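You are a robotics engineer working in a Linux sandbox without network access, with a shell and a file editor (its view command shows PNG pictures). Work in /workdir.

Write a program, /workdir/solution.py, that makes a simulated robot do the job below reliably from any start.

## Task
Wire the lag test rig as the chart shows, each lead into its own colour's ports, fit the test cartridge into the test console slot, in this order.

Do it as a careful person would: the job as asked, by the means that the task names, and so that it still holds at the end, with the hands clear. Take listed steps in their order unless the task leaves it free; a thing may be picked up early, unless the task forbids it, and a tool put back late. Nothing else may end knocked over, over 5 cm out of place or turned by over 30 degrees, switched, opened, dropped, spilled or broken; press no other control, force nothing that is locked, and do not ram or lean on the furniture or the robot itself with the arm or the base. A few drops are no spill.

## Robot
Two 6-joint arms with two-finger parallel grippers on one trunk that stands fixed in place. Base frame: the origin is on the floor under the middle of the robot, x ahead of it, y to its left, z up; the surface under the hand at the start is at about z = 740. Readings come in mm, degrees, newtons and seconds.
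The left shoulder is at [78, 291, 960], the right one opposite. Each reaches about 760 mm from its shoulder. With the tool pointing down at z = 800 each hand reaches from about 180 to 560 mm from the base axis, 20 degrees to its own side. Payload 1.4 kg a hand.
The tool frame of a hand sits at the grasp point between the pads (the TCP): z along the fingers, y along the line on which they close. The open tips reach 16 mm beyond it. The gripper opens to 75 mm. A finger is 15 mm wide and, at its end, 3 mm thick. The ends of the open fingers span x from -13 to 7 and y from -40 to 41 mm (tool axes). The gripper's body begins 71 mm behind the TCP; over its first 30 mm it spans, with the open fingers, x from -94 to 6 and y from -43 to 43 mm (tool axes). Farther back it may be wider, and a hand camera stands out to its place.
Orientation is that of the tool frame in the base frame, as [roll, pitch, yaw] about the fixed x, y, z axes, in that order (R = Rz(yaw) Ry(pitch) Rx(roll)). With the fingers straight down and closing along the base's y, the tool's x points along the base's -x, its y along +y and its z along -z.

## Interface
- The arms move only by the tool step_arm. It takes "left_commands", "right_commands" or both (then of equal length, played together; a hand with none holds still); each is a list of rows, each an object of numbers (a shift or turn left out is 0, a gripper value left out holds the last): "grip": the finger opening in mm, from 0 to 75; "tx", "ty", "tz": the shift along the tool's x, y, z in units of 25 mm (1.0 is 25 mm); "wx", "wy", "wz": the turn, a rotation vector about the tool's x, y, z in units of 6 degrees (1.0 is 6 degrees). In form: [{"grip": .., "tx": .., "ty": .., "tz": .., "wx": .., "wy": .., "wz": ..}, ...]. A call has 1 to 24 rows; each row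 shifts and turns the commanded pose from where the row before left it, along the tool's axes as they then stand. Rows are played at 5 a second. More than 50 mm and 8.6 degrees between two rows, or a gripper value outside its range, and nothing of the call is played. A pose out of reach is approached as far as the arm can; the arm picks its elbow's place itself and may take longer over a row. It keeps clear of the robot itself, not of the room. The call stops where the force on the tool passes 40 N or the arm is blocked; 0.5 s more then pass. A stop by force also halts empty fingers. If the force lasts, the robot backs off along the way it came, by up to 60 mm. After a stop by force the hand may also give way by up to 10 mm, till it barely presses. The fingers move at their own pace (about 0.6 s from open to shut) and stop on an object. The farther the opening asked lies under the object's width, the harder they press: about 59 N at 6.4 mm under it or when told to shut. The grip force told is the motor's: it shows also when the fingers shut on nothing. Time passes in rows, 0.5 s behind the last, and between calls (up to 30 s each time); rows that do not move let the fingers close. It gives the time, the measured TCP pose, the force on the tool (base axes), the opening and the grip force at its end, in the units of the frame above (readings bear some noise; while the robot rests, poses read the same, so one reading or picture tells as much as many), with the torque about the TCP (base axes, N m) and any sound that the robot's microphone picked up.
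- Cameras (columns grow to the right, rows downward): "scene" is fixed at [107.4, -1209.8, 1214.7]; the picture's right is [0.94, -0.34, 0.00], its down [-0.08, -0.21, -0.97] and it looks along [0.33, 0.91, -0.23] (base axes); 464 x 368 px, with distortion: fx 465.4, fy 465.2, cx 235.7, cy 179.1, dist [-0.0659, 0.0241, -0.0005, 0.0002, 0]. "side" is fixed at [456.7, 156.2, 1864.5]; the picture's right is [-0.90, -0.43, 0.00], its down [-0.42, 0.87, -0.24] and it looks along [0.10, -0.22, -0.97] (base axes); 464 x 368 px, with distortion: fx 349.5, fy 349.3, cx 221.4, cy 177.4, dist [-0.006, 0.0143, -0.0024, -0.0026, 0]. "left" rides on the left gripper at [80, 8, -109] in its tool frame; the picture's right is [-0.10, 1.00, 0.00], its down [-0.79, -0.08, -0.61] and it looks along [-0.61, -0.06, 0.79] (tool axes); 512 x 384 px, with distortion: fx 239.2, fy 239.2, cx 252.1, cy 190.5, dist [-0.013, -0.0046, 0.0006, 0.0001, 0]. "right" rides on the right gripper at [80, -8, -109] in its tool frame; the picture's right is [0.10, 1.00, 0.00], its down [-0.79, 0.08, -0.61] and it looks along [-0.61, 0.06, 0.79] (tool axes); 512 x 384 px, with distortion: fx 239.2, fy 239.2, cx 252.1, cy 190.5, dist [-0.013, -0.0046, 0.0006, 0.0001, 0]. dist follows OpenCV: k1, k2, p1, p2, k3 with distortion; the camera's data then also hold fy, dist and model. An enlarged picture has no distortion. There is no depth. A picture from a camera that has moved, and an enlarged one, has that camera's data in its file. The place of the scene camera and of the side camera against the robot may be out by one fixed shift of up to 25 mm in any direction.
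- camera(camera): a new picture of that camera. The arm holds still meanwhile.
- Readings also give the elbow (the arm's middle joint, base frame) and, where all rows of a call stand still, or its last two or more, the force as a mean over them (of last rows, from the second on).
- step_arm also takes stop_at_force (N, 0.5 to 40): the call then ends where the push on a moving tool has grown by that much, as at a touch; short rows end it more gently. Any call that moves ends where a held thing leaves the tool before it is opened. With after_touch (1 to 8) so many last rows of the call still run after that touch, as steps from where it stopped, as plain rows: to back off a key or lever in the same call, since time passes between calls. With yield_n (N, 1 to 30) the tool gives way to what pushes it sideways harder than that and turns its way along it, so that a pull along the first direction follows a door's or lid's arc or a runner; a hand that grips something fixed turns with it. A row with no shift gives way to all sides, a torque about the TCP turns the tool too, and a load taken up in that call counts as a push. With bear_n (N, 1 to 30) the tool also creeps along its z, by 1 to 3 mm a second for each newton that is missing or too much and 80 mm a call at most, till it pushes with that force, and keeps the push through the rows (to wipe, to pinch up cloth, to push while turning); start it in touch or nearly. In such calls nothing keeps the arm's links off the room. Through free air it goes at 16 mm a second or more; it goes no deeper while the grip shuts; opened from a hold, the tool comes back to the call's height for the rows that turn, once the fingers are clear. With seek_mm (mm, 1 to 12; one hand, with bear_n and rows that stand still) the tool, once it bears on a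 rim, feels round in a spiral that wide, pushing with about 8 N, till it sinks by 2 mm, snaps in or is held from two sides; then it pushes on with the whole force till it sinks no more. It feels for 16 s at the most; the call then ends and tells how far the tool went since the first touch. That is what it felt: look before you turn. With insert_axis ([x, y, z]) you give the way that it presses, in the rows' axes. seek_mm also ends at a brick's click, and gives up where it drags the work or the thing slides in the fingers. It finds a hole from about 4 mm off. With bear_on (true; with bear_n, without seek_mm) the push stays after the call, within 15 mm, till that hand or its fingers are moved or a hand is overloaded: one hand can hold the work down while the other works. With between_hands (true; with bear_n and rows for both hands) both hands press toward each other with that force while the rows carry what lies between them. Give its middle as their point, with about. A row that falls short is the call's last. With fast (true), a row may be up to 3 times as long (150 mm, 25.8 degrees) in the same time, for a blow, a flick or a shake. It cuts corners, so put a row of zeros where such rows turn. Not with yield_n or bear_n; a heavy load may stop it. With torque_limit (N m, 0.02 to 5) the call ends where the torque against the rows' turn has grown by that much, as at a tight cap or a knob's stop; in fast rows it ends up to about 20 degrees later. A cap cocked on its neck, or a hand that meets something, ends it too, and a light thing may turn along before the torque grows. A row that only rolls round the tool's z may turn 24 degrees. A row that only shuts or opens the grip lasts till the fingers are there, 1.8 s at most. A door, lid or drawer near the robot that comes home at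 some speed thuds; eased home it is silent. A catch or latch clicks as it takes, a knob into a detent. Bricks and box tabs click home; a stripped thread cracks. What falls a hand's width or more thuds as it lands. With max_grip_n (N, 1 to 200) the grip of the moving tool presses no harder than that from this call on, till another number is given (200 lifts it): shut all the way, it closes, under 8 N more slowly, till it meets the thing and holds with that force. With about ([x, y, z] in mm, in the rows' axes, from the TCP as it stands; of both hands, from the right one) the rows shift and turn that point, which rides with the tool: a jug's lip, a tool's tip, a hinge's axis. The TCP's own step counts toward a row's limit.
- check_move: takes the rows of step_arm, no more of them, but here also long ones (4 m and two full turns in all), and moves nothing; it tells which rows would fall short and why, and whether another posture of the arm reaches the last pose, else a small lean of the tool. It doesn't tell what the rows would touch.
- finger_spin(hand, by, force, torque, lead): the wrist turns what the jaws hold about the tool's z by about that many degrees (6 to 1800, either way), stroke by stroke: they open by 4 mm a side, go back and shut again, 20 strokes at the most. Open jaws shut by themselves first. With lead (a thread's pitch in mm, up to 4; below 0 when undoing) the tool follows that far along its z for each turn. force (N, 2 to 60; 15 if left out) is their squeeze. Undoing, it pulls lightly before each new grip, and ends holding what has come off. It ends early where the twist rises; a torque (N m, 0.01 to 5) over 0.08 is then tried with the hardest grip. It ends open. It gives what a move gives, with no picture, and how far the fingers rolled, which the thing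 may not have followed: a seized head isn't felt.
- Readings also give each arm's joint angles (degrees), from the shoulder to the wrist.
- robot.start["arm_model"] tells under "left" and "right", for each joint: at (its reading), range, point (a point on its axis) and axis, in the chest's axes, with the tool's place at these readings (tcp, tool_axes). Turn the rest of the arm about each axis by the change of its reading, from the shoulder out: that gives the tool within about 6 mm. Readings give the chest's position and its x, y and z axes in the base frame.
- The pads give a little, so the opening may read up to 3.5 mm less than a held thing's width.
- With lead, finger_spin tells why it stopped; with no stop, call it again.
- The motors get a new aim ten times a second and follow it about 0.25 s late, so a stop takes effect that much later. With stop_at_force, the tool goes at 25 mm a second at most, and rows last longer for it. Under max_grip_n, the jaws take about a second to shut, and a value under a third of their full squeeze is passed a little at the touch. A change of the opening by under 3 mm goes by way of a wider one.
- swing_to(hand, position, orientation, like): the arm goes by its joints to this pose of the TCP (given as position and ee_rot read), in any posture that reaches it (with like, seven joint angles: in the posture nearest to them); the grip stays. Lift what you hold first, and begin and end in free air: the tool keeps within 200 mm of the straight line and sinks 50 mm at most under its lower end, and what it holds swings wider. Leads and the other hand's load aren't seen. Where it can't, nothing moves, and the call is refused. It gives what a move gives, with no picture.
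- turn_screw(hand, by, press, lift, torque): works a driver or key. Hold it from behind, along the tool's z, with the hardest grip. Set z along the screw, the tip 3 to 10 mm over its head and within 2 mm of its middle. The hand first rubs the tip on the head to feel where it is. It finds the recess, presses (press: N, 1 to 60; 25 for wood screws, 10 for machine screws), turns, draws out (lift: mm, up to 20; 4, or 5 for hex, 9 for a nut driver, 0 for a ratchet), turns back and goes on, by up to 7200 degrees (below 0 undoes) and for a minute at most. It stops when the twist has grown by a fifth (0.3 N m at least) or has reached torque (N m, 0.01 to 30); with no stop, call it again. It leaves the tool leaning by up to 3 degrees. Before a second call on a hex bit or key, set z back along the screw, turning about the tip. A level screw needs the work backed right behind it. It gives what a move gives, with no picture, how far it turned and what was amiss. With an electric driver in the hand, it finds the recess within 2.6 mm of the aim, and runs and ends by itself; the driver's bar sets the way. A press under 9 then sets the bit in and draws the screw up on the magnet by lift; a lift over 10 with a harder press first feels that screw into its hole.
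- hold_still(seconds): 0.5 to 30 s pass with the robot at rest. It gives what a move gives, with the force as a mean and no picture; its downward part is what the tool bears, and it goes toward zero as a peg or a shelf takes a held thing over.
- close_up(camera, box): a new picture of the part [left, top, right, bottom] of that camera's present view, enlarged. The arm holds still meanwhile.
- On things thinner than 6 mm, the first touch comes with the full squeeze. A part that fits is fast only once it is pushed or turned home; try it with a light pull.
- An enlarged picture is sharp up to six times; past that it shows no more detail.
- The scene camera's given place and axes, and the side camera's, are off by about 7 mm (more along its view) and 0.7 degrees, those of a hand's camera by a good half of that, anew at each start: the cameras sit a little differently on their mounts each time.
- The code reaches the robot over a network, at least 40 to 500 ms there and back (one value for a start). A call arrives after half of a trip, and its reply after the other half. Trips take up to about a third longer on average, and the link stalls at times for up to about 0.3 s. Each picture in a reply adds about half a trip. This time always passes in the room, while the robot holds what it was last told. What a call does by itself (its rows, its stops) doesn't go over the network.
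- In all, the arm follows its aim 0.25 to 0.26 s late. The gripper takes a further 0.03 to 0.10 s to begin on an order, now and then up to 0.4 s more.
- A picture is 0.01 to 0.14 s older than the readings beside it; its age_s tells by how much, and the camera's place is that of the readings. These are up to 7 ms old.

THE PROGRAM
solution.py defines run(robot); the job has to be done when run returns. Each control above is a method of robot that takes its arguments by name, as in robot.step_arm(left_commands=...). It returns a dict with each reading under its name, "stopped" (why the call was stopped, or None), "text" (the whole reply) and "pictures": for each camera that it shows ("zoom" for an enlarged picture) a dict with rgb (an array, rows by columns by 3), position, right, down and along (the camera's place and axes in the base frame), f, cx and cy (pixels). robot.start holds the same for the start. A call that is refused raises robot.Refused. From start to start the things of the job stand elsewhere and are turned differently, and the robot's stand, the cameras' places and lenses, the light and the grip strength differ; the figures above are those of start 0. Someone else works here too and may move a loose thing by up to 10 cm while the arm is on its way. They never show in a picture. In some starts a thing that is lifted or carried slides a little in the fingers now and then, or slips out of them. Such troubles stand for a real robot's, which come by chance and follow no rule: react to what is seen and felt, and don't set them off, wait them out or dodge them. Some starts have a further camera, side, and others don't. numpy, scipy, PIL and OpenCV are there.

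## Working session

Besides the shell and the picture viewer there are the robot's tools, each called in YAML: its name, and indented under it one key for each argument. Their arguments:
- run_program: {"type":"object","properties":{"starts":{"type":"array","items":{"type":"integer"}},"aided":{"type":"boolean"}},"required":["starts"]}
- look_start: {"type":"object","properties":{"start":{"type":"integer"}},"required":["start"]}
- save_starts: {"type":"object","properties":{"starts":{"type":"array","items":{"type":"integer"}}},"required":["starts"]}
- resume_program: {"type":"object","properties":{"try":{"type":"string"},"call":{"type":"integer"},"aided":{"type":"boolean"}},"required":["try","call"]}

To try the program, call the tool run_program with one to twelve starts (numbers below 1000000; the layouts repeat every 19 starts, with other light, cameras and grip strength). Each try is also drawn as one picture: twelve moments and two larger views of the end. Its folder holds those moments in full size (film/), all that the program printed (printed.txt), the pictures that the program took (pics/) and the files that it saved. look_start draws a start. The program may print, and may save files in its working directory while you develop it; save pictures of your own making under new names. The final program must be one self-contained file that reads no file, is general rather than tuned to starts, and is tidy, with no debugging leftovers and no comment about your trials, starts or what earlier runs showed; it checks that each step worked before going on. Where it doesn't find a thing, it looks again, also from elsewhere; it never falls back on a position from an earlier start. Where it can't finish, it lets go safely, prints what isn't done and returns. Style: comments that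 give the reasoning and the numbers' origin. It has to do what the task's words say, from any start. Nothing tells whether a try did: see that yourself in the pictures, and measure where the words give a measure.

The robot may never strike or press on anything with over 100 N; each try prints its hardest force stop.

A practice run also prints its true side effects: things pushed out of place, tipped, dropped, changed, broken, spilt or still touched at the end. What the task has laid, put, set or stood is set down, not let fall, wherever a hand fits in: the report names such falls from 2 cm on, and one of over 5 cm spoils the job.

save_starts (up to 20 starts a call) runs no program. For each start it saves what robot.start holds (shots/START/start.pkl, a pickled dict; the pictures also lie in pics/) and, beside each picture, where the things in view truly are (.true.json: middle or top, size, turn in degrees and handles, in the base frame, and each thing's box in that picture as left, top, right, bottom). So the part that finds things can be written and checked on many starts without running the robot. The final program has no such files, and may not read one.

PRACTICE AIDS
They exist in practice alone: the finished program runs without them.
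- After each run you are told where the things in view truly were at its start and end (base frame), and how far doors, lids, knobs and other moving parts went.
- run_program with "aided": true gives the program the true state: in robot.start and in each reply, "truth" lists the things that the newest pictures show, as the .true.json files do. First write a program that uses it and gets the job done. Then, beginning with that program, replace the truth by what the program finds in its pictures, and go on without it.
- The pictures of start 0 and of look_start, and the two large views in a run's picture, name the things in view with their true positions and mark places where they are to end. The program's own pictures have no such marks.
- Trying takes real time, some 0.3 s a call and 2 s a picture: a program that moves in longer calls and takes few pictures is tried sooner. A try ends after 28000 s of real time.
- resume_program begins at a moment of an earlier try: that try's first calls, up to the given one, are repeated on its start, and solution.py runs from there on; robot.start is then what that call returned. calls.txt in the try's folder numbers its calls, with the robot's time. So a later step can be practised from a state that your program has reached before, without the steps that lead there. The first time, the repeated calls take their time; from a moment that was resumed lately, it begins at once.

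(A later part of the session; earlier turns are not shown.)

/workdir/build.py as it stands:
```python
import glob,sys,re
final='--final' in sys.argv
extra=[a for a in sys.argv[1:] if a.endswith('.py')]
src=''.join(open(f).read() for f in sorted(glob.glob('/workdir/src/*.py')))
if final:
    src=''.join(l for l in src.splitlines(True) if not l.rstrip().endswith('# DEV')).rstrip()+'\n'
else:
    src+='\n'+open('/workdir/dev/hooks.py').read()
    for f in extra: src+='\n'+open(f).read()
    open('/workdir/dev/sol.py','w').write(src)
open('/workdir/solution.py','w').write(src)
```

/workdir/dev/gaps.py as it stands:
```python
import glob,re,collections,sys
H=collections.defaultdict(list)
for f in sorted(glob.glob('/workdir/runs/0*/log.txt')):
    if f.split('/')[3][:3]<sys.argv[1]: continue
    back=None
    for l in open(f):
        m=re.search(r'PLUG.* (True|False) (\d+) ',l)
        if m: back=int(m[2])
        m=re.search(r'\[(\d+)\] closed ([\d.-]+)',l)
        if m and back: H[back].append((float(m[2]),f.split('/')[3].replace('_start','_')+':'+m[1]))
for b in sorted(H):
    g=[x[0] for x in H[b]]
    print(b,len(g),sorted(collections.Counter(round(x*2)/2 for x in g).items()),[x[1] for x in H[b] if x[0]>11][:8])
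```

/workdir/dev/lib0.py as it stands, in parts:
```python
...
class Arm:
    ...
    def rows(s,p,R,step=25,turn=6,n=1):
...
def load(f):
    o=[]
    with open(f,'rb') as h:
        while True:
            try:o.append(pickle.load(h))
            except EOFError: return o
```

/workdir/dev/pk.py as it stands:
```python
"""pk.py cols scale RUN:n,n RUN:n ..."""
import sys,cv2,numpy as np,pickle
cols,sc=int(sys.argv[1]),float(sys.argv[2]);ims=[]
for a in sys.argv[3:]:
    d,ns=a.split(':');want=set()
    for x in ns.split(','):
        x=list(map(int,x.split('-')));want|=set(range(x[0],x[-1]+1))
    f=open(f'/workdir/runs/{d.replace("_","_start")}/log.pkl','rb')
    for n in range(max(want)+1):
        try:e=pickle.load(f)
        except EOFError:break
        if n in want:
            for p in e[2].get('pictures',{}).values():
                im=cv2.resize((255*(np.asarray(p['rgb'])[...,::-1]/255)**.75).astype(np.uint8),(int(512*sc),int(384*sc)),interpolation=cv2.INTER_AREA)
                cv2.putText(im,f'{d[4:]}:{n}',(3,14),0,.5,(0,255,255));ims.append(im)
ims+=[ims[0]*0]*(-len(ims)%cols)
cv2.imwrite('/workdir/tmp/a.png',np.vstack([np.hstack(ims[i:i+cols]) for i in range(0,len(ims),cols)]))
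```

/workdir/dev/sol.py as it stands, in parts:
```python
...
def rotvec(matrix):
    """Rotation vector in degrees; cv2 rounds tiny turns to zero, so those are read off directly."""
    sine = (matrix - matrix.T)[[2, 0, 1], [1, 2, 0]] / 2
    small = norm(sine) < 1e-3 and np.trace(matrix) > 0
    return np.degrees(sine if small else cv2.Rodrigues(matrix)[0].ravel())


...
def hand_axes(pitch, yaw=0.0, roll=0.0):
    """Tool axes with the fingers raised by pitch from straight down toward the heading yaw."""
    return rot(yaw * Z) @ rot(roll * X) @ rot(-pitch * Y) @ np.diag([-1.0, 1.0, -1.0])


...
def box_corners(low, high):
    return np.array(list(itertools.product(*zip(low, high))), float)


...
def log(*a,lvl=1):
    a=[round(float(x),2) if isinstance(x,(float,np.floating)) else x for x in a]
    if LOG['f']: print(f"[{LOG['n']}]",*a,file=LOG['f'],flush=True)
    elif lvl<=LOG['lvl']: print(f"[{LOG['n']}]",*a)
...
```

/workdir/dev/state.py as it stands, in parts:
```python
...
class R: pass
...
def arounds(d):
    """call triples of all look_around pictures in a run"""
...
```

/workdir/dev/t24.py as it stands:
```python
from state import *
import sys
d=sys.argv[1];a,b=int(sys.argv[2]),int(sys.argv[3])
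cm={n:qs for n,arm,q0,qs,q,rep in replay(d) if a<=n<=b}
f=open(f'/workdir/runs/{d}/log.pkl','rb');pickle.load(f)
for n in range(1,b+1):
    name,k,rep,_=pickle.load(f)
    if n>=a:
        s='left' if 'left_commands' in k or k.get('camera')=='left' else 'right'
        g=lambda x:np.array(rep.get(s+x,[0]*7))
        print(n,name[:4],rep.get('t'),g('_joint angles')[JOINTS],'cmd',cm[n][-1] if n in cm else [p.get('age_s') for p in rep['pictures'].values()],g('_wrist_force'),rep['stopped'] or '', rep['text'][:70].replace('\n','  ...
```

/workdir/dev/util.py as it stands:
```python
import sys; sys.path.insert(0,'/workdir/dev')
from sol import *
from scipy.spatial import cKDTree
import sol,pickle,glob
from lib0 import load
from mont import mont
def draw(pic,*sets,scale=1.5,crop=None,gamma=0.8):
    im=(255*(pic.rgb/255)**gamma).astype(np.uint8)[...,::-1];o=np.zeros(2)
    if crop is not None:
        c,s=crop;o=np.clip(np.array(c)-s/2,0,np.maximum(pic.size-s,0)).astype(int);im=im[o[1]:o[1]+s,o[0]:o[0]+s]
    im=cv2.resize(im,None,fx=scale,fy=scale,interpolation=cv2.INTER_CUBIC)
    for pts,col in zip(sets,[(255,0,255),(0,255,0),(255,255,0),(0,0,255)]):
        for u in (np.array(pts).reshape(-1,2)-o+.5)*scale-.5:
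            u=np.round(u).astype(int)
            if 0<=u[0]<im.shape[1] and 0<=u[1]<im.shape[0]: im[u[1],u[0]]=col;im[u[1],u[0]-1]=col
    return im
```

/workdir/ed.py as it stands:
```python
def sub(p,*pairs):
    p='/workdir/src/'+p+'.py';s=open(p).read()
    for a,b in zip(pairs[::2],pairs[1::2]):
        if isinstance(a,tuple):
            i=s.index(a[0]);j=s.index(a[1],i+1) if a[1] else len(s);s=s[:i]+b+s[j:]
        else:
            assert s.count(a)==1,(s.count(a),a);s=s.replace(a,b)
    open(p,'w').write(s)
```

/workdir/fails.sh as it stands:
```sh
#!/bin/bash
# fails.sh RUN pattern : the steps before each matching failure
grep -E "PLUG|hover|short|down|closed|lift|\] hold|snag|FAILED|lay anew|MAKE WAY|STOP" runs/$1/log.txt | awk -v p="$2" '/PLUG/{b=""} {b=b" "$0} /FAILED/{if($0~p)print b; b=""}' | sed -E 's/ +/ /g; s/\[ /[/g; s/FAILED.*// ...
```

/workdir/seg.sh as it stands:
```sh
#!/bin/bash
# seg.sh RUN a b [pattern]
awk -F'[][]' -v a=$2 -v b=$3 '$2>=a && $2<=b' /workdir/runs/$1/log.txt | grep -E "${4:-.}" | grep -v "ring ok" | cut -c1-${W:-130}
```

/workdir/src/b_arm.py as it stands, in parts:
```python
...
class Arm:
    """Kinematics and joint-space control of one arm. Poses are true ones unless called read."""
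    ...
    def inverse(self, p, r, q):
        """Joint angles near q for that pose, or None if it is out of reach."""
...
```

```bash
cd /workdir && python3 - <<'E'
from ed import sub
sub('r_fit','- (x + 280) / 50','+ (y - x - 280) / 50')
E
python3 build.py; grep ORDER runs/020_start35/log.txt; W=120 ./seg.sh 020_start35 470 660 "PORT|PLUG|hover|short|down|closed|lift|anew|FAIL|STOP|WAY" | sed -E 's/ +/ /g'; W=120 ./seg.sh 020_start35 655 672 "  plug" | sed -E 's/ +/ /g' | sort -k10 | tail -8; cd dev; python3 -c "
from state import *
print([a[0] for a in arounds('020_start35')])"
```

```text
[60] ORDER ('yellow', 'purple', 'red', 'black', 'blue', 'white', 'green') [2, 2, 2, 2, 2, 2, 2]
[470] short [ 4.11 -1.72 3.93]
[471] down [ 4.47 -1.7 1.93]
[472] closed 10.0
[472] lift [ 0.22 -13.41 0. ] 45.49
[490] PORT 7
[490] PLUG green left [-142.55 -372.81 6.64] [10.61 -1.83] cost 0.43 True 31 17.3 -8.0
[493] hover [-3.18 -0.83 3.11] -0.56 0.84 175
[496] down [ 0.38 1.06 -0.52]
[504] short [ 2.86 -4.98 5.12]
[505] down [ 3.54 -6.41 2.42]
[506] closed 0.0
[506] FAILED next_plug the fingers have shut beside the green lead, or on more than it
[515] PORT 4
[515] PLUG green left [-149.62 -332.39 7.87] [10.77 -1.75] cost 1.84 False 100 13.0 0.0
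[518] hover [ 0.18 -0.49 0.62] 0.11 0.86 81
[520] down [ 2.12 -1.6 2.51]
[525] short [ 0.51 -0.85 4.21]
[526] down [ 0.48 -0.9 4.13]
[529] closed 2.2
[529] lift [-55.83 38.62 0. ] 62.41
[530] STOP ['t: 841.7', "left hand out of reach, approached as far as the arm can: row 4 (row 4: the arm would meet the 
[531] lay anew [ -80. -220.39 5.8 ] 0.0
[532] STOP ['t: 842.9', "left hand out of reach, approached as far as the arm can: row 1 (row 1: the arm would meet the 
[533] STOP ['t: 843.8', "left hand out of reach, approached as far as the arm can: row 1 (row 1: the arm would meet the 
[538] STOP ['t: 855.8', "left hand out of reach, approached as far as the arm can: row 2 (row 2: the arm would meet the 
[546] PORT 4
[546] PLUG green left [-159.21 -316.57 10.95] [-38.25 -5.21] cost 1.08 False 24 19.6 None
[549] hover [-1.41 -2.55 -1.61] -0.46 0.7 189
[554] down [ 6.25 -37.97 2.64]
[555] closed 2.8
[555] lift [0. 0. 0.] 67.18
[557] lay anew [-100. -323.57 5.8 ] -0.0
[567] PORT 7
[567] PLUG green left [-145.21 -380.94 9.12] [-24.02 -3.17] cost 0.86 True 31 19.6 -6.0
[570] hover [-2.02 -2.07 -0.16] -1.12 0.9 178
[576] down [ 2.87 -36.33 -3.39]
[584] down [ 5.26 -20.85 0.52]
[585] closed 0.0
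[585] FAILED next_plug the fingers have shut beside the green lead, or on more than it
[594] PORT 7
[594] PLUG green left [-143.68 -380.1 8.87] [-24.38 -2.01] cost 0.98 False 24 19.6 0.0
[597] hover [-2.78 -2.27 0.11] -0.8 0.86 198
[603] down [ -3.07 -30.87 -7.56]
[611] down [ 2.22 -23.68 1.26]
[612] closed 0.0
[612] FAILED next_plug the fingers have shut beside the green lead, or on more than it
[621] PORT 7
[621] PLUG green right [-143.56 -379.04 7.68] [-23.56 -2.46] cost 1.11 True 40 17.3 -10.0
[625] hover [-3.12 -0.96 1.09] -1.39 0.93 154
[629] short [-0.63 0.49 3.89]
[630] down [ 0.07 -0.26 1.25]
[635] down [-0.04 2.26 2.22]
[636] closed 10.0
[636] lift [0. 0. 0.] 61.94
[662] plug green [-147.87 -340.62 10.28] [-69.16 1.56] 1.6 0.6
[656] plug green [-147.43 -343.37 8.82] [-72.18 -2.98] 1.51 0.7
[668] plug green [-146.54 -343.28 8.03] [-72.27 -2.91] 1.51 0.7
[662] plug green [-146.2 -343.59 8.23] [-69.75 -5.19] 1.76 0.76
[668] plug green [-145.27 -335.77 3.8 ] [-71.03 -1.76] 1.48 0.6
[656] plug green [-147.59 -340.78 7.4 ] [-65.86 -8.86] 1.63 0.67
[656] plug green [-150.42 -335.84 8.4 ] [-65.14 -5.8 ] 1.52 0.58
[662] plug green [-146.56 -343.82 9.3 ] [-72.85 1.8 ] 1.56 0.72
[62, 88, 115, 140, 160, 180, 207, 234, 264, 295, 320, 346, 373, 414, 441, 453, 486, 511, 542, 563, 590, 617, 652, 658, 664, 670, 677, 684, 690, 700, 706, 713, 719, 725, 731, 737, 743, 750, 757, 763, 773, 779, 786, 792, 798, 804, 810, 816, 823, 830, 836, 846, 852, 859, 865]
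```

```bash
cd /workdir && W=230 ./seg.sh 020_start35 530 554 "STOP|resync|settle|nudge" | sed -E 's/ +/ /g;s/left hand out of reach, approached as far as the arm can//'; python3 dev/t24.py 020_start35 529 541 | cut -c1-140; python3 dev/pk.py 3 0.7 020_35:486,511,542,652,654,656
```

```text
[530] STOP ['t: 841.7', ": row 4 (row 4: the arm would meet the robot's body; short by 4.0 mm and 0.0 degrees)", "left joints allow a turn about the tool's z of: [0.0, -60.0]
[532] STOP ['t: 842.9', ": row 1 (row 1: the arm would meet the robot's body; short by 33.0 mm and 2.0 degrees)", "left joints allow a turn about the tool's z of: [0.0, -60.0
[533] STOP ['t: 843.8', ": row 1 (row 1: the arm would meet the robot's body; short by 45.0 mm and 4.0 degrees)", "left joints allow a turn about the tool's z of: [0.0, -60.0
[538] STOP ['t: 855.8', ": row 2 (row 2: the arm would meet the robot's body; short by 26.0 mm and 3.0 degrees)", "left joints allow a turn about the tool's z of: [30.0, 0.0]
[540] resync [ 60.01 17.53 12.07 -17.68 14.3 74.5 ]
[549] settle [-6.12 17.74 0. ] [ 4.67 -3.58 -1.76]
[550] settle [ 3.03 15.58 1.73] [ 1.06 -6.52 -1.35]
[551] settle [ 2.86 14.37 1.78] [ 0.76 -6.29 -1.5 ]
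[552] settle [ 2.87 14.27 1.83] [ 0.68 -6.28 -1.74]
[553] settle [-0.17 13.38 1.32] [ 1.18 -5.67 -1.86]
529 step 840.2 [ 44.5  36.  111.2  29.2  94.6  54.7] cmd [ 44.51  39.2  112.26  27.66  94.74  54.79] [-1.4  1.8 11.6]  
530 step 841.7 [ 45.   31.5 118.8  22.2  94.9  55.5] cmd [ 46.8   15.38 124.53  35.67  94.7   57.  ] [ 7.3 -3.9 -0.9]  
531 clos None [0 0 0 0 0 0] cmd [0.09] [0 0 0 0 0 0 0]  
532 step 842.9 [ 45.   31.4 118.9  22.1  94.9  55.5] cmd [ 22.97  29.79 115.03  32.35  91.86  22.01] [ 6.5 -3.4 -1. ]  
533 step 843.8 [ 45.   31.4 118.9  22.1  95.   55.5] cmd [ 32.95  31.92 115.86  27.25  90.44  37.59] [ 7.6 -3.5 -1.2]  
534 step 849.3 [ 33.9  30.  122.1  23.2  92.   39.2] cmd [ 21.78  34.43 111.96  29.86  89.38  20.84] [ 3.9 -4.  -2.8]  
535 step 850.8 [ 32.9  29.9 122.4  23.1  92.   37.8] cmd [ 20.9   34.73 111.46  30.05  89.35  20.  ] [ 4.5 -4.9 -3.8]  
536 step 852.5 [ 32.9  30.  122.3  22.9  91.5  37.9] cmd [ 20.9   34.73 111.46  30.05  89.35  20.  ] [-0.6 -0.5  0.3]  
537 step 854.7 [ 48.6  16.6 122.9  39.5  92.9  59.4] cmd [ 33.74  16.97 118.34  41.83  89.96  38.7 ] [ 1.3  0.8 -4.3]  
538 step 855.8 [ 60.3  16.5 116.6  50.5  93.1  74.7] cmd [  2.74  -4.04 106.98  72.99  87.9    3.25] [-0.3  0.4 -2.7]  
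539 step 857.6 [ 60.3   7.2 116.5  53.3 105.7  74.9] cmd [ -2.26  -9.04 101.98  67.99  82.9   -1.75] [-0.5 -0.4 -2.9]  
540 step 859.5 [ 60.2  14.8 116.6  52.3  93.7  75.6] cmd [  2.74  -4.04 106.98  72.99  87.9    3.25] [-2.1  4.3  0.5]  
541 step 862.6 [28.6 37.8 80.9 61.6 80.8 30.5] cmd [  2.63  27.69  67.18  90.55  80.43 -10.1 ] [-9.4  4.3 -1.7]  
```

View /workdir/tmp/a.png

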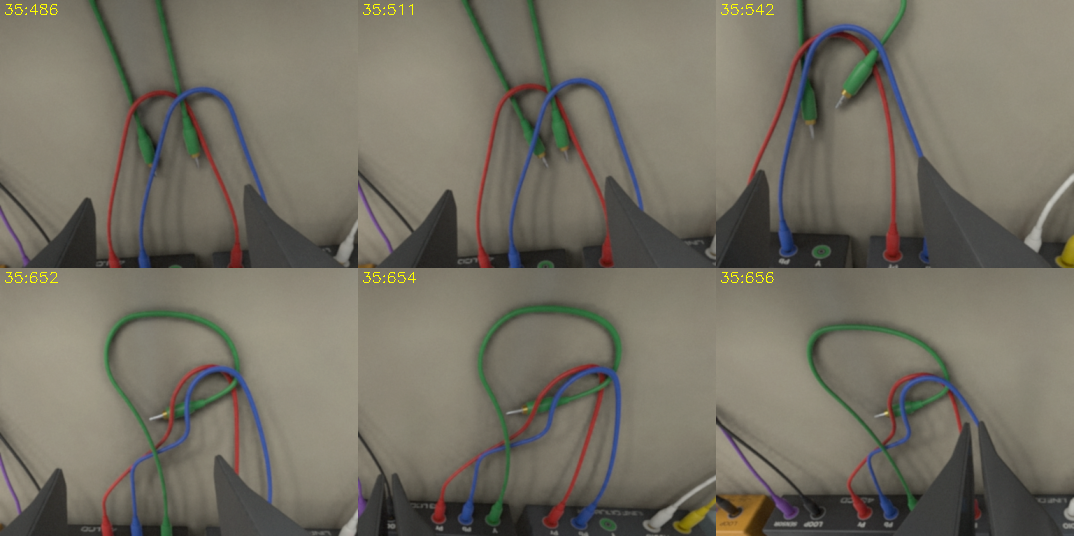

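```bash
cd /workdir && for s in 27 28 30 37 38 39 44 22; do echo == $s; W=260 ./fails.sh 020_start$s "shut beside" | sed -E 's/ \[[0-9]+\] hover \[[^]]*\]/ hov/; s/PLUG //'; done; grep -h STOP runs/020_start{27,33}/log.txt | cut -c1-200 | sed 's/hand out of reach, approached as far as the arm can//'
```

```text
== 27
 [297] purple right [-93.3 -529.8 7.5] [74.5 -1.2] cost 2.0 False 70 13.0 -6.0 hov 0.7 0.9 108 down [0.2 2.2 -0.9] down [0.7 -1.3 1.6] closed 0.0 [310] 
 [500] blue left [-30.9 -188.3 4.3] [37.8 -1.4] cost 2.5 False 100 13.0 18.0 hov 0.2 0.8 88 short [-0.6 0.5 3.4] down [0.2 -0.3 1.7] down [-1.0 0.5 2.1] closed 0.0 [519] 
 [528] blue left [-31.7 -191.4 4.4] [47.5 -0.4] cost 2.4 False 90 13.0 8.0 hov -0.3 0.8 271 down [-2.1 2.5 2.6] down [-0.8 0.6 1.0] closed 0.0 [545] 
 [555] blue left [-32.9 -191.7 4.1 ] [38.4 -1.7] cost 3.1 False 100 13.0 -10.0 hov 0.0 0.0 0 down [2.9 -1.7 1.7] down [0.1 -0.5 1.2] closed 0.0 [572] 
 [581] blue right [-36.8 -191.9 4.7] [43.2 -0.5] cost 2.8 False 80 13.0 22.0 hov 0.4 0.7 129 down [-2.3 -0.5 0.1] down [-2.3 1.0 2.4] closed 0.0 [600] 
 [610] blue left [-36.0 -197.6 4.6] [49.3 -0.5] cost 3.1 False 80 13.0 10.0 hov -0.1 0.8 259 down [-0.9 -0.0 0.6] down [0.4 1.0 1. ] closed 0.0 [627] 
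 [637] blue left [-40.5 -198.8 4.0] [39.3 -1.7] cost 3.6 False 100 13.0 -10.0 hov -0.8 0.7 57 down [1.7 -0.8 0.2] down [-0.1 -0.4 0.6 ] closed 0.0 [652] 
== 28
 [452] green left [-135. -297.2 8. ] [12.2 -1.7] cost 3.6 False 60 10.7 -22.0 hov -0.5 0.8 122 down [0.4 0.2 2.4] short [-0.3 -1.5 5.0] down [-0.2 -1.5 4.7 ] closed 0.0 [469] 
 [478] green left [-120.2 -279.2 6.9] [29.9 0.5] cost 1.7 False 70 10.7 -4.0 hov 0.4 0.7 119 down [0.4 -0.4 0.5] short [1.3 -1.4 3.8 ] down [0.7 -1.8 3.7 ] closed 0.0 [494] 
 [503] green left [-146.6 -257.1 9.0] [30.6 -2.3] cost 1.5 False 31 17.3 None hov 0.1 0.8 204 short [-0.5 -3.8 12.8 ] down [-1.0 -5.7 11.6] closed 0.0 [510] 
== 30
 [503] blue left [-30.6 -219.7 4.9] [5.7 -1.4] cost 2.1 False 100 13.0 10.0 hov -0.4 0.6 116 short [2.1 -1.6 3.7] down [-0.6 -0.0 -0.4] short [-0.7 -0.4 5.1] down [-1. -0.5 4.7] closed 0.0 [523] 
== 37
 [583] purple right [-168.5 -515.2 5. ] [20.7 3.0] cost 1.0 True 29 19.6 -6.0 hov 3.8 0.3 155 down [-2.5 0.2 -1.8] short [9.2 -2.9 5.5] down [10.2 -2.9 4.7] closed 0.0 [598] 
== 38
 [444] red right [-148.3 -476.6 7.4] [-68.1 0.8] cost 1.5 False 60 13.0 6.0 hov -0.3 0.9 126 down [-0.4 -0.5 1.2] short [1.1 1.0 4.8 ] down [-0.1 1.4 4.7] closed 0.0 [460] 
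== 39
 [326] red right [-182.8 -457.2 7.1] [-77.5 0.7] cost 2.0 False 100 13.0 None hov -0.5 0.8 242 down [0. -1.2 1.6] closed 0.0 [333] 
== 44
 [311] white left [-55.1 -33.5 6.1] [-15.0 -0.2] cost 2.7 False 80 10.7 -10.0 hov 0.4 0.7 84 down [-1.3 -0.2 0.6] short [-0.9 -0.1 5.8] down [-0.9 -0.3 5.5 ] closed 0.0 [327] 
 [515] red right [-159.7 -469.6 9.9] [-67.9 -3.7] cost 1.7 False 90 13.0 None hov -2.1 0.9 109 down [0.2 -0.8 1.3] closed 0.0 [521] 
== 22
 [342] red left [-105. -365.7 7.4] [12.7 0.0] cost 0.4 True 40 19.6 -10.0 hov -0.6 0.8 150 down [0.5 -0.4 0.2] short [1.1 -1.2 8.4 ] down [1.4 -2.8 1.6] closed 0.0 [357] 
[140] STOP ['t: 267.7', 'left : row 6 (row 6: the arm would meet the other arm; short by 16.0 mm and 3.0 degrees)', "left joints allow a turn about t
[190] STOP ['t: 388.1', 'left : row 6 (row 6: the arm would meet the other arm; short by 5.0 mm and 1.0 degrees)', "left joints allow a turn about th
[225] STOP ['t: 457.7', 'left : row 5 (row 5: the arm would meet the other arm; short by 21.0 mm and 4.0 degrees)', "left joints allow a turn about t
```

```bash
cd /workdir && grep -c pressed runs/020_start*/log.txt | tr '\n' ' ' | sed 's/runs.020_start//g;s/.log.txt//g'; python3 dev/gaps.py 020; python3 dev/pk.py 4 0.55 020_27:496,513-518,538-544,621-626 020_28:448,462-468 020_30:499,515-522 020_38:440,453-459 020_39:322 020_44:307,320-326,511
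```

```text
22:1 23:0 27:9 28:2 29:0 30:3 33:3 35:2 37:4 38:2 39:0 44:1 24 7 [(0.0, 1), (3.0, 1), (10.0, 5)] []
29 19 [(0.0, 1), (10.0, 18)] []
31 141 [(0.0, 3), (10.0, 138)] []
34 4 [(10.0, 4)] []
37 6 [(10.0, 6)] []
40 16 [(0.0, 1), (5.0, 1), (5.5, 1), (10.0, 13)] []
60 7 [(0.0, 2), (2.0, 1), (4.0, 3), (4.5, 1)] []
70 5 [(0.0, 2), (1.5, 1), (2.0, 2)] []
80 4 [(0.0, 3), (2.0, 1)] []
90 4 [(0.0, 2), (2.0, 2)] []
100 10 [(0.0, 5), (2.0, 5)] []
```

View /workdir/tmp/a.png

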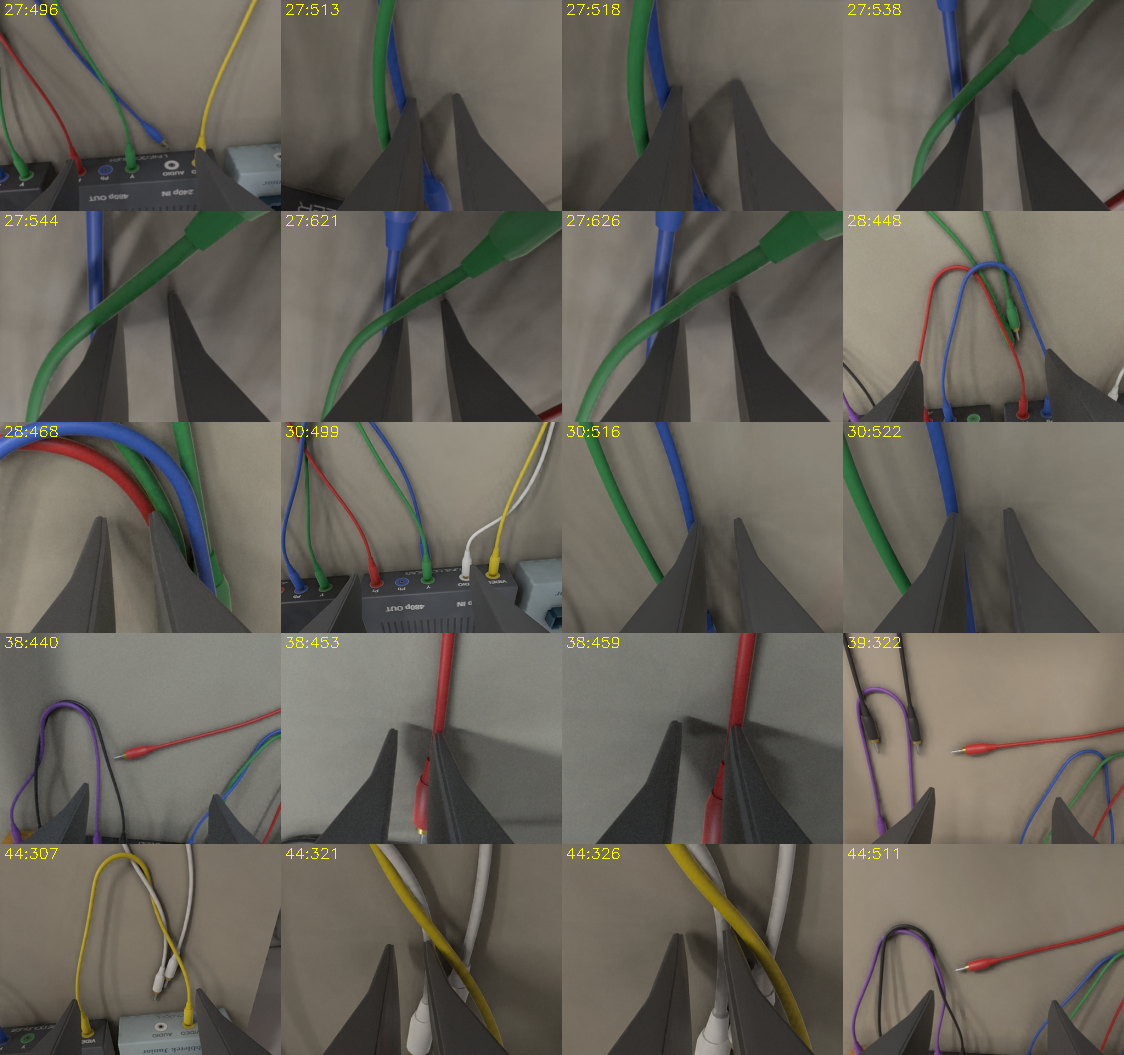

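```bash
cd /workdir && cat > dev/exp9.py <<'E'
import re
def _run(robot):
    arm=Arm(robot,'left');out=[]
    for y,z,(pitch,yaw) in itertools.product((0,100,200,300,400),(752,810),((0,0),(5,180),(15,0),(28,0),(40,0),(28,60),(28,-60),(0,-90))):
        p,r=arm.command;rows=[];A=hand_axes(pitch,yaw-(yaw==180)*40);xs=np.arange(390,150,-10)
        for x in xs:
            g=np.array([x,y,z],float);v=np.r_[r.T@(g-p)/25,rotvec(r.T@A)/6]
            rows.append(dict(zip(("tx","ty","tz","wx","wy","wz"),map(float,v))));p,r=g,A
        t=robot.check_move(left_commands=rows)['text'];out.append((y,z,pitch,yaw,t))
    _pickle.dump(out,open('probe.pkl','wb'));print(out[3][4][:600])
E
python3 build.py dev/exp9.py
```

```text
(no output)
```

run_program:
  starts: [35]

```text
start 35: the program ran to its end; ended at 13 s after 80 calls; force stops 0; side effects: none; picture: runs/021_start35/film.png
truly, at the start (base frame, mm): yellow lead middle [341.0, 240.0, 743.0]; yellow plug middle [450.0, 276.0, 746.0], turned -83.0 degrees; yellow plug middle [455.0, 230.0, 746.0], turned -83.0 degrees; white lead middle [307.0, 316.0, 743.0]; white plug middle [414.0, 356.0, 746.0], turned -81.0 degrees; white plug middle [421.0, 310.0, 746.0], turned -81.0 degrees; green lead middle [256.0, 15.0, 743.0]; green plug middle [358.0, 67.0, 746.0], turned -74.0 degrees; green plug middle [371.0, 20.0, 746.0], turned -76.0 degrees; blue lead middle [330.0, 167.0, 743.0]; blue plug middle [443.0, 183.0, 746.0], turned -93.0 degrees; blue plug middle [441.0, 137.0, 746.0], turned -93.0 degrees; red lead middle [346.0, 71.0, 743.0]; red plug middle [459.0, 55.0, 746.0], turned -110.0 degrees; red plug middle [444.0, 12.0, 746.0], turned -110.0 degrees; black lead middle [281.0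, -234.0, 743.0]
truly, at the end (base frame, mm): yellow lead middle [341.0, 240.0, 743.0]; yellow plug middle [450.0, 276.0, 746.0], turned -83.0 degrees; yellow plug middle [455.0, 230.0, 746.0], turned -83.0 degrees; white lead middle [307.0, 316.0, 743.0]; white plug middle [414.0, 356.0, 746.0], turned -81.0 degrees; white plug middle [421.0, 310.0, 746.0], turned -81.0 degrees; green lead middle [256.0, 15.0, 743.0]; green plug middle [358.0, 67.0, 746.0], turned -74.0 degrees; green plug middle [371.0, 20.0, 746.0], turned -76.0 degrees; blue lead middle [330.0, 167.0, 743.0]; blue plug middle [443.0, 183.0, 746.0], turned -93.0 degrees; blue plug middle [441.0, 137.0, 746.0], turned -93.0 degrees; red lead middle [346.0, 71.0, 743.0]; red plug middle [459.0, 55.0, 746.0], turned -110.0 degrees; red plug middle [444.0, 12.0, 746.0], turned -110.0 degrees; black lead middle [281.0, -234.0, 743.0]
left hand would fall short: row 1, 2, 3, 4, 5, 6, 7, 8, 9, 10, 11, 12, 13, 14, 15, 16, 17, 18, 19, 20, 21, 22, 23, 24 (row 1: the arm would meet the other arm; short by 127.0 mm and 10.0 degrees; no clear posture reaches the last pose from here)
```

```bash
cd /workdir/dev && cat > t33.py <<'E'
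from state import *
import re
r=R();r.start=pickle.load(open('/workdir/runs/021_start35/log.pkl','rb'))[2];arm=Arm(r,'left')
P=np.vstack([box_corners((-94,-48,-101),(6,48,-68)),box_corners((-90,-40,-190),(35,40,-101)),box_corners((64,-24,-125),(96,24,-93))])
for y,z,pitch,yaw,t in pickle.load(open('/workdir/runs/021_start35/probe.pkl','rb')):
    m=re.search(r'\(row (\d+): ([^;]*); short by ([\d.]+)',t)
    if not m: print((y,z,pitch,yaw),'ok',end=' | ');continue
    if m[1]=='1':continue
    x=400-10*int(m[1]);A=hand_axes(pitch,yaw-(yaw==180)*40);p=np.array([x,y,z]);W=p+P@A.T;q=arm.inverse(p,A,np.array([0,30,95,40,90,0.]))
    print((y,z,pitch,yaw),x,m[2][-6:],m[3],W[W[:,0].argmin()].round(),q[1:4].round() if q is not None else '')
E
python3 t33.py | sed -E 's/ +/ /g'
```

```text
(100, 752, 0, 0) 240 s body 13.0 [144. 76. 877.] [ 29. 128. 24.]
(100, 752, 15, 0) 290 s body 5.0 [165. 76. 848.] [ 26. 130. 12.]
(100, 752, 28, 0) 300 s body 12.0 [157. 76. 817.] [ 23. 139. -2.]
(100, 752, 40, 0) 310 s body 8.0 [156. 76. 786.] [ 24. 145. -18.]
(100, 752, 28, -60) 230 s body 9.0 [135. 184. 903.] [ 15. 155. -17.]
(100, 810, 0, 0) 230 er arm 9.0 [134. 76. 935.] [ 17. 126. 36.]
(100, 810, 15, 0) 310 er arm 11.0 [185. 76. 906.] [ 19. 123. 26.]
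(100, 810, 28, 0) 350 er arm 13.0 [207. 76. 875.] [ 18. 127. 13.]
(100, 810, 28, -60) 230 s body 6.0 [135. 184. 961.] [ -1. 151. 3.]
(200, 752, 0, 0) 240 s body 13.0 [144. 176. 877.] [ 21. 142. 18.]
(200, 752, 15, 0) 290 s body 5.0 [165. 176. 848.] [ 18. 144. 4.]
(200, 752, 28, 0) 300 s body 12.0 [157. 176. 817.] [ 15. 154. -14.]
(200, 752, 40, 0) 310 s body 8.0 [156. 176. 786.] [ 17. 162. -36.]
(200, 752, 28, 60) 250 s body 6.0 [155. 116. 903.] [ 17. 147. 20.]
(200, 752, 28, -60) 230 s body 9.0 [135. 284. 903.] [ 5. 167. -16.]
(200, 752, 0, -90) 220 s body 9.0 [172. 106. 853.] [ 16. 149. 15.]
(200, 810, 0, 0) 160 s body 12.0 [ 64. 176. 935.] [ -6. 153. 33.]
(200, 810, 15, 0) 190 s body 5.0 [ 65. 176. 906.] [-14. 158. 25.]
(200, 810, 28, 0) 240 s body 5.0 [ 97. 176. 875.] [-14. 160. 10.]
(200, 810, 40, 0) 310 s body 13.0 [156. 176. 844.] [ -4. 159. -12.]
(200, 810, 28, 60) 230 s body 4.0 [135. 116. 961.] [ 1. 146. 39.]
(200, 810, 28, -60) 230 s body 6.0 [135. 284. 961.] [-16. 162. 11.]
(200, 810, 0, -90) 220 s body 5.0 [172. 106. 911.] [ 3. 145. 33.]
(300, 752, 0, 0) 240 s body 13.0 [144. 276. 877.] [ 18. 147. 16.]
(300, 752, 15, 0) 290 s body 5.0 [165. 276. 848.] [ 15. 150. 1.]
(300, 752, 28, 0) 300 s body 12.0 [157. 276. 817.] [ 11. 161. -20.]
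(300, 752, 40, 0) 310 s body 8.0 [156. 276. 786.] [ 16. 169. -45.]
(300, 752, 28, 60) 250 s body 6.0 [155. 216. 903.] [ 8. 161. 1.]
(300, 752, 28, -60) 230 s body 9.0 [135. 384. 903.] [ 4. 165. 1.]
(300, 752, 0, -90) 220 s body 9.0 [172. 206. 853.] [ 9. 160. 11.]
(300, 810, 0, 0) 220 s body 5.0 [124. 276. 935.] [ 0. 147. 33.]
(300, 810, 15, 0) 220 s body 12.0 [ 95. 276. 906.] [-17. 160. 22.]
(300, 810, 28, 0) 240 s body 10.0 [ 97. 276. 875.] [-25. 167. 10.]
(300, 810, 40, 0) 310 s body 13.0 [156. 276. 844.] [-10. 166. -15.]
(300, 810, 28, 60) 230 s body 4.0 [135. 216. 961.] [-15. 160. 27.]
(300, 810, 28, -60) 230 s body 6.0 [135. 384. 961.] [-15. 160. 27.]
(300, 810, 0, -90) 220 s body 5.0 [172. 206. 911.] [ -9. 155. 34.]
(400, 752, 0, 0) 240 s body 13.0 [144. 376. 877.] [ 21. 142. 18.]
(400, 752, 5, 180) 260 s body 10.0 [162. 420. 828.] [ 15. 149. 17.]
(400, 752, 15, 0) 290 s body 5.0 [165. 376. 848.] [ 18. 144. 4.]
(400, 752, 28, 0) 300 s body 12.0 [157. 376. 817.] [ 15. 154. -14.]
(400, 752, 40, 0) 310 s body 8.0 [156. 376. 786.] [ 17. 162. -36.]
(400, 752, 28, 60) 250 s body 6.0 [155. 316. 903.] [ 8. 163. -14.]
(400, 752, 28, -60) 230 s body 7.0 [135. 484. 903.] [ 15. 150. 21.]
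(400, 752, 0, -90) 220 s body 9.0 [172. 306. 853.] [ 9. 159. 11.]
(400, 810, 0, 0) 160 s body 12.0 [ 64. 376. 935.] [ -6. 153. 33.]
(400, 810, 5, 180) 240 s body 8.0 [142. 420. 886.] [ -2. 148. 35.]
(400, 810, 15, 0) 180 s body 5.0 [ 55. 376. 906.] [-17. 159. 26.]
(400, 810, 28, 0) 220 s body 10.0 [ 77. 376. 875.] [-18. 163. 13.]
(400, 810, 40, 0) 310 s body 13.0 [156. 376. 844.] [ -4. 159. -12.]
(400, 810, 28, 60) 230 s body 4.0 [135. 316. 961.] [-16. 162. 11.]
(400, 810, 28, -60) 230 s body 6.0 [135. 484. 961.] [ 1. 146. 39.]
(400, 810, 0, -90) 220 s body 5.0 [172. 306. 911.] [ -8. 154. 33.]
```

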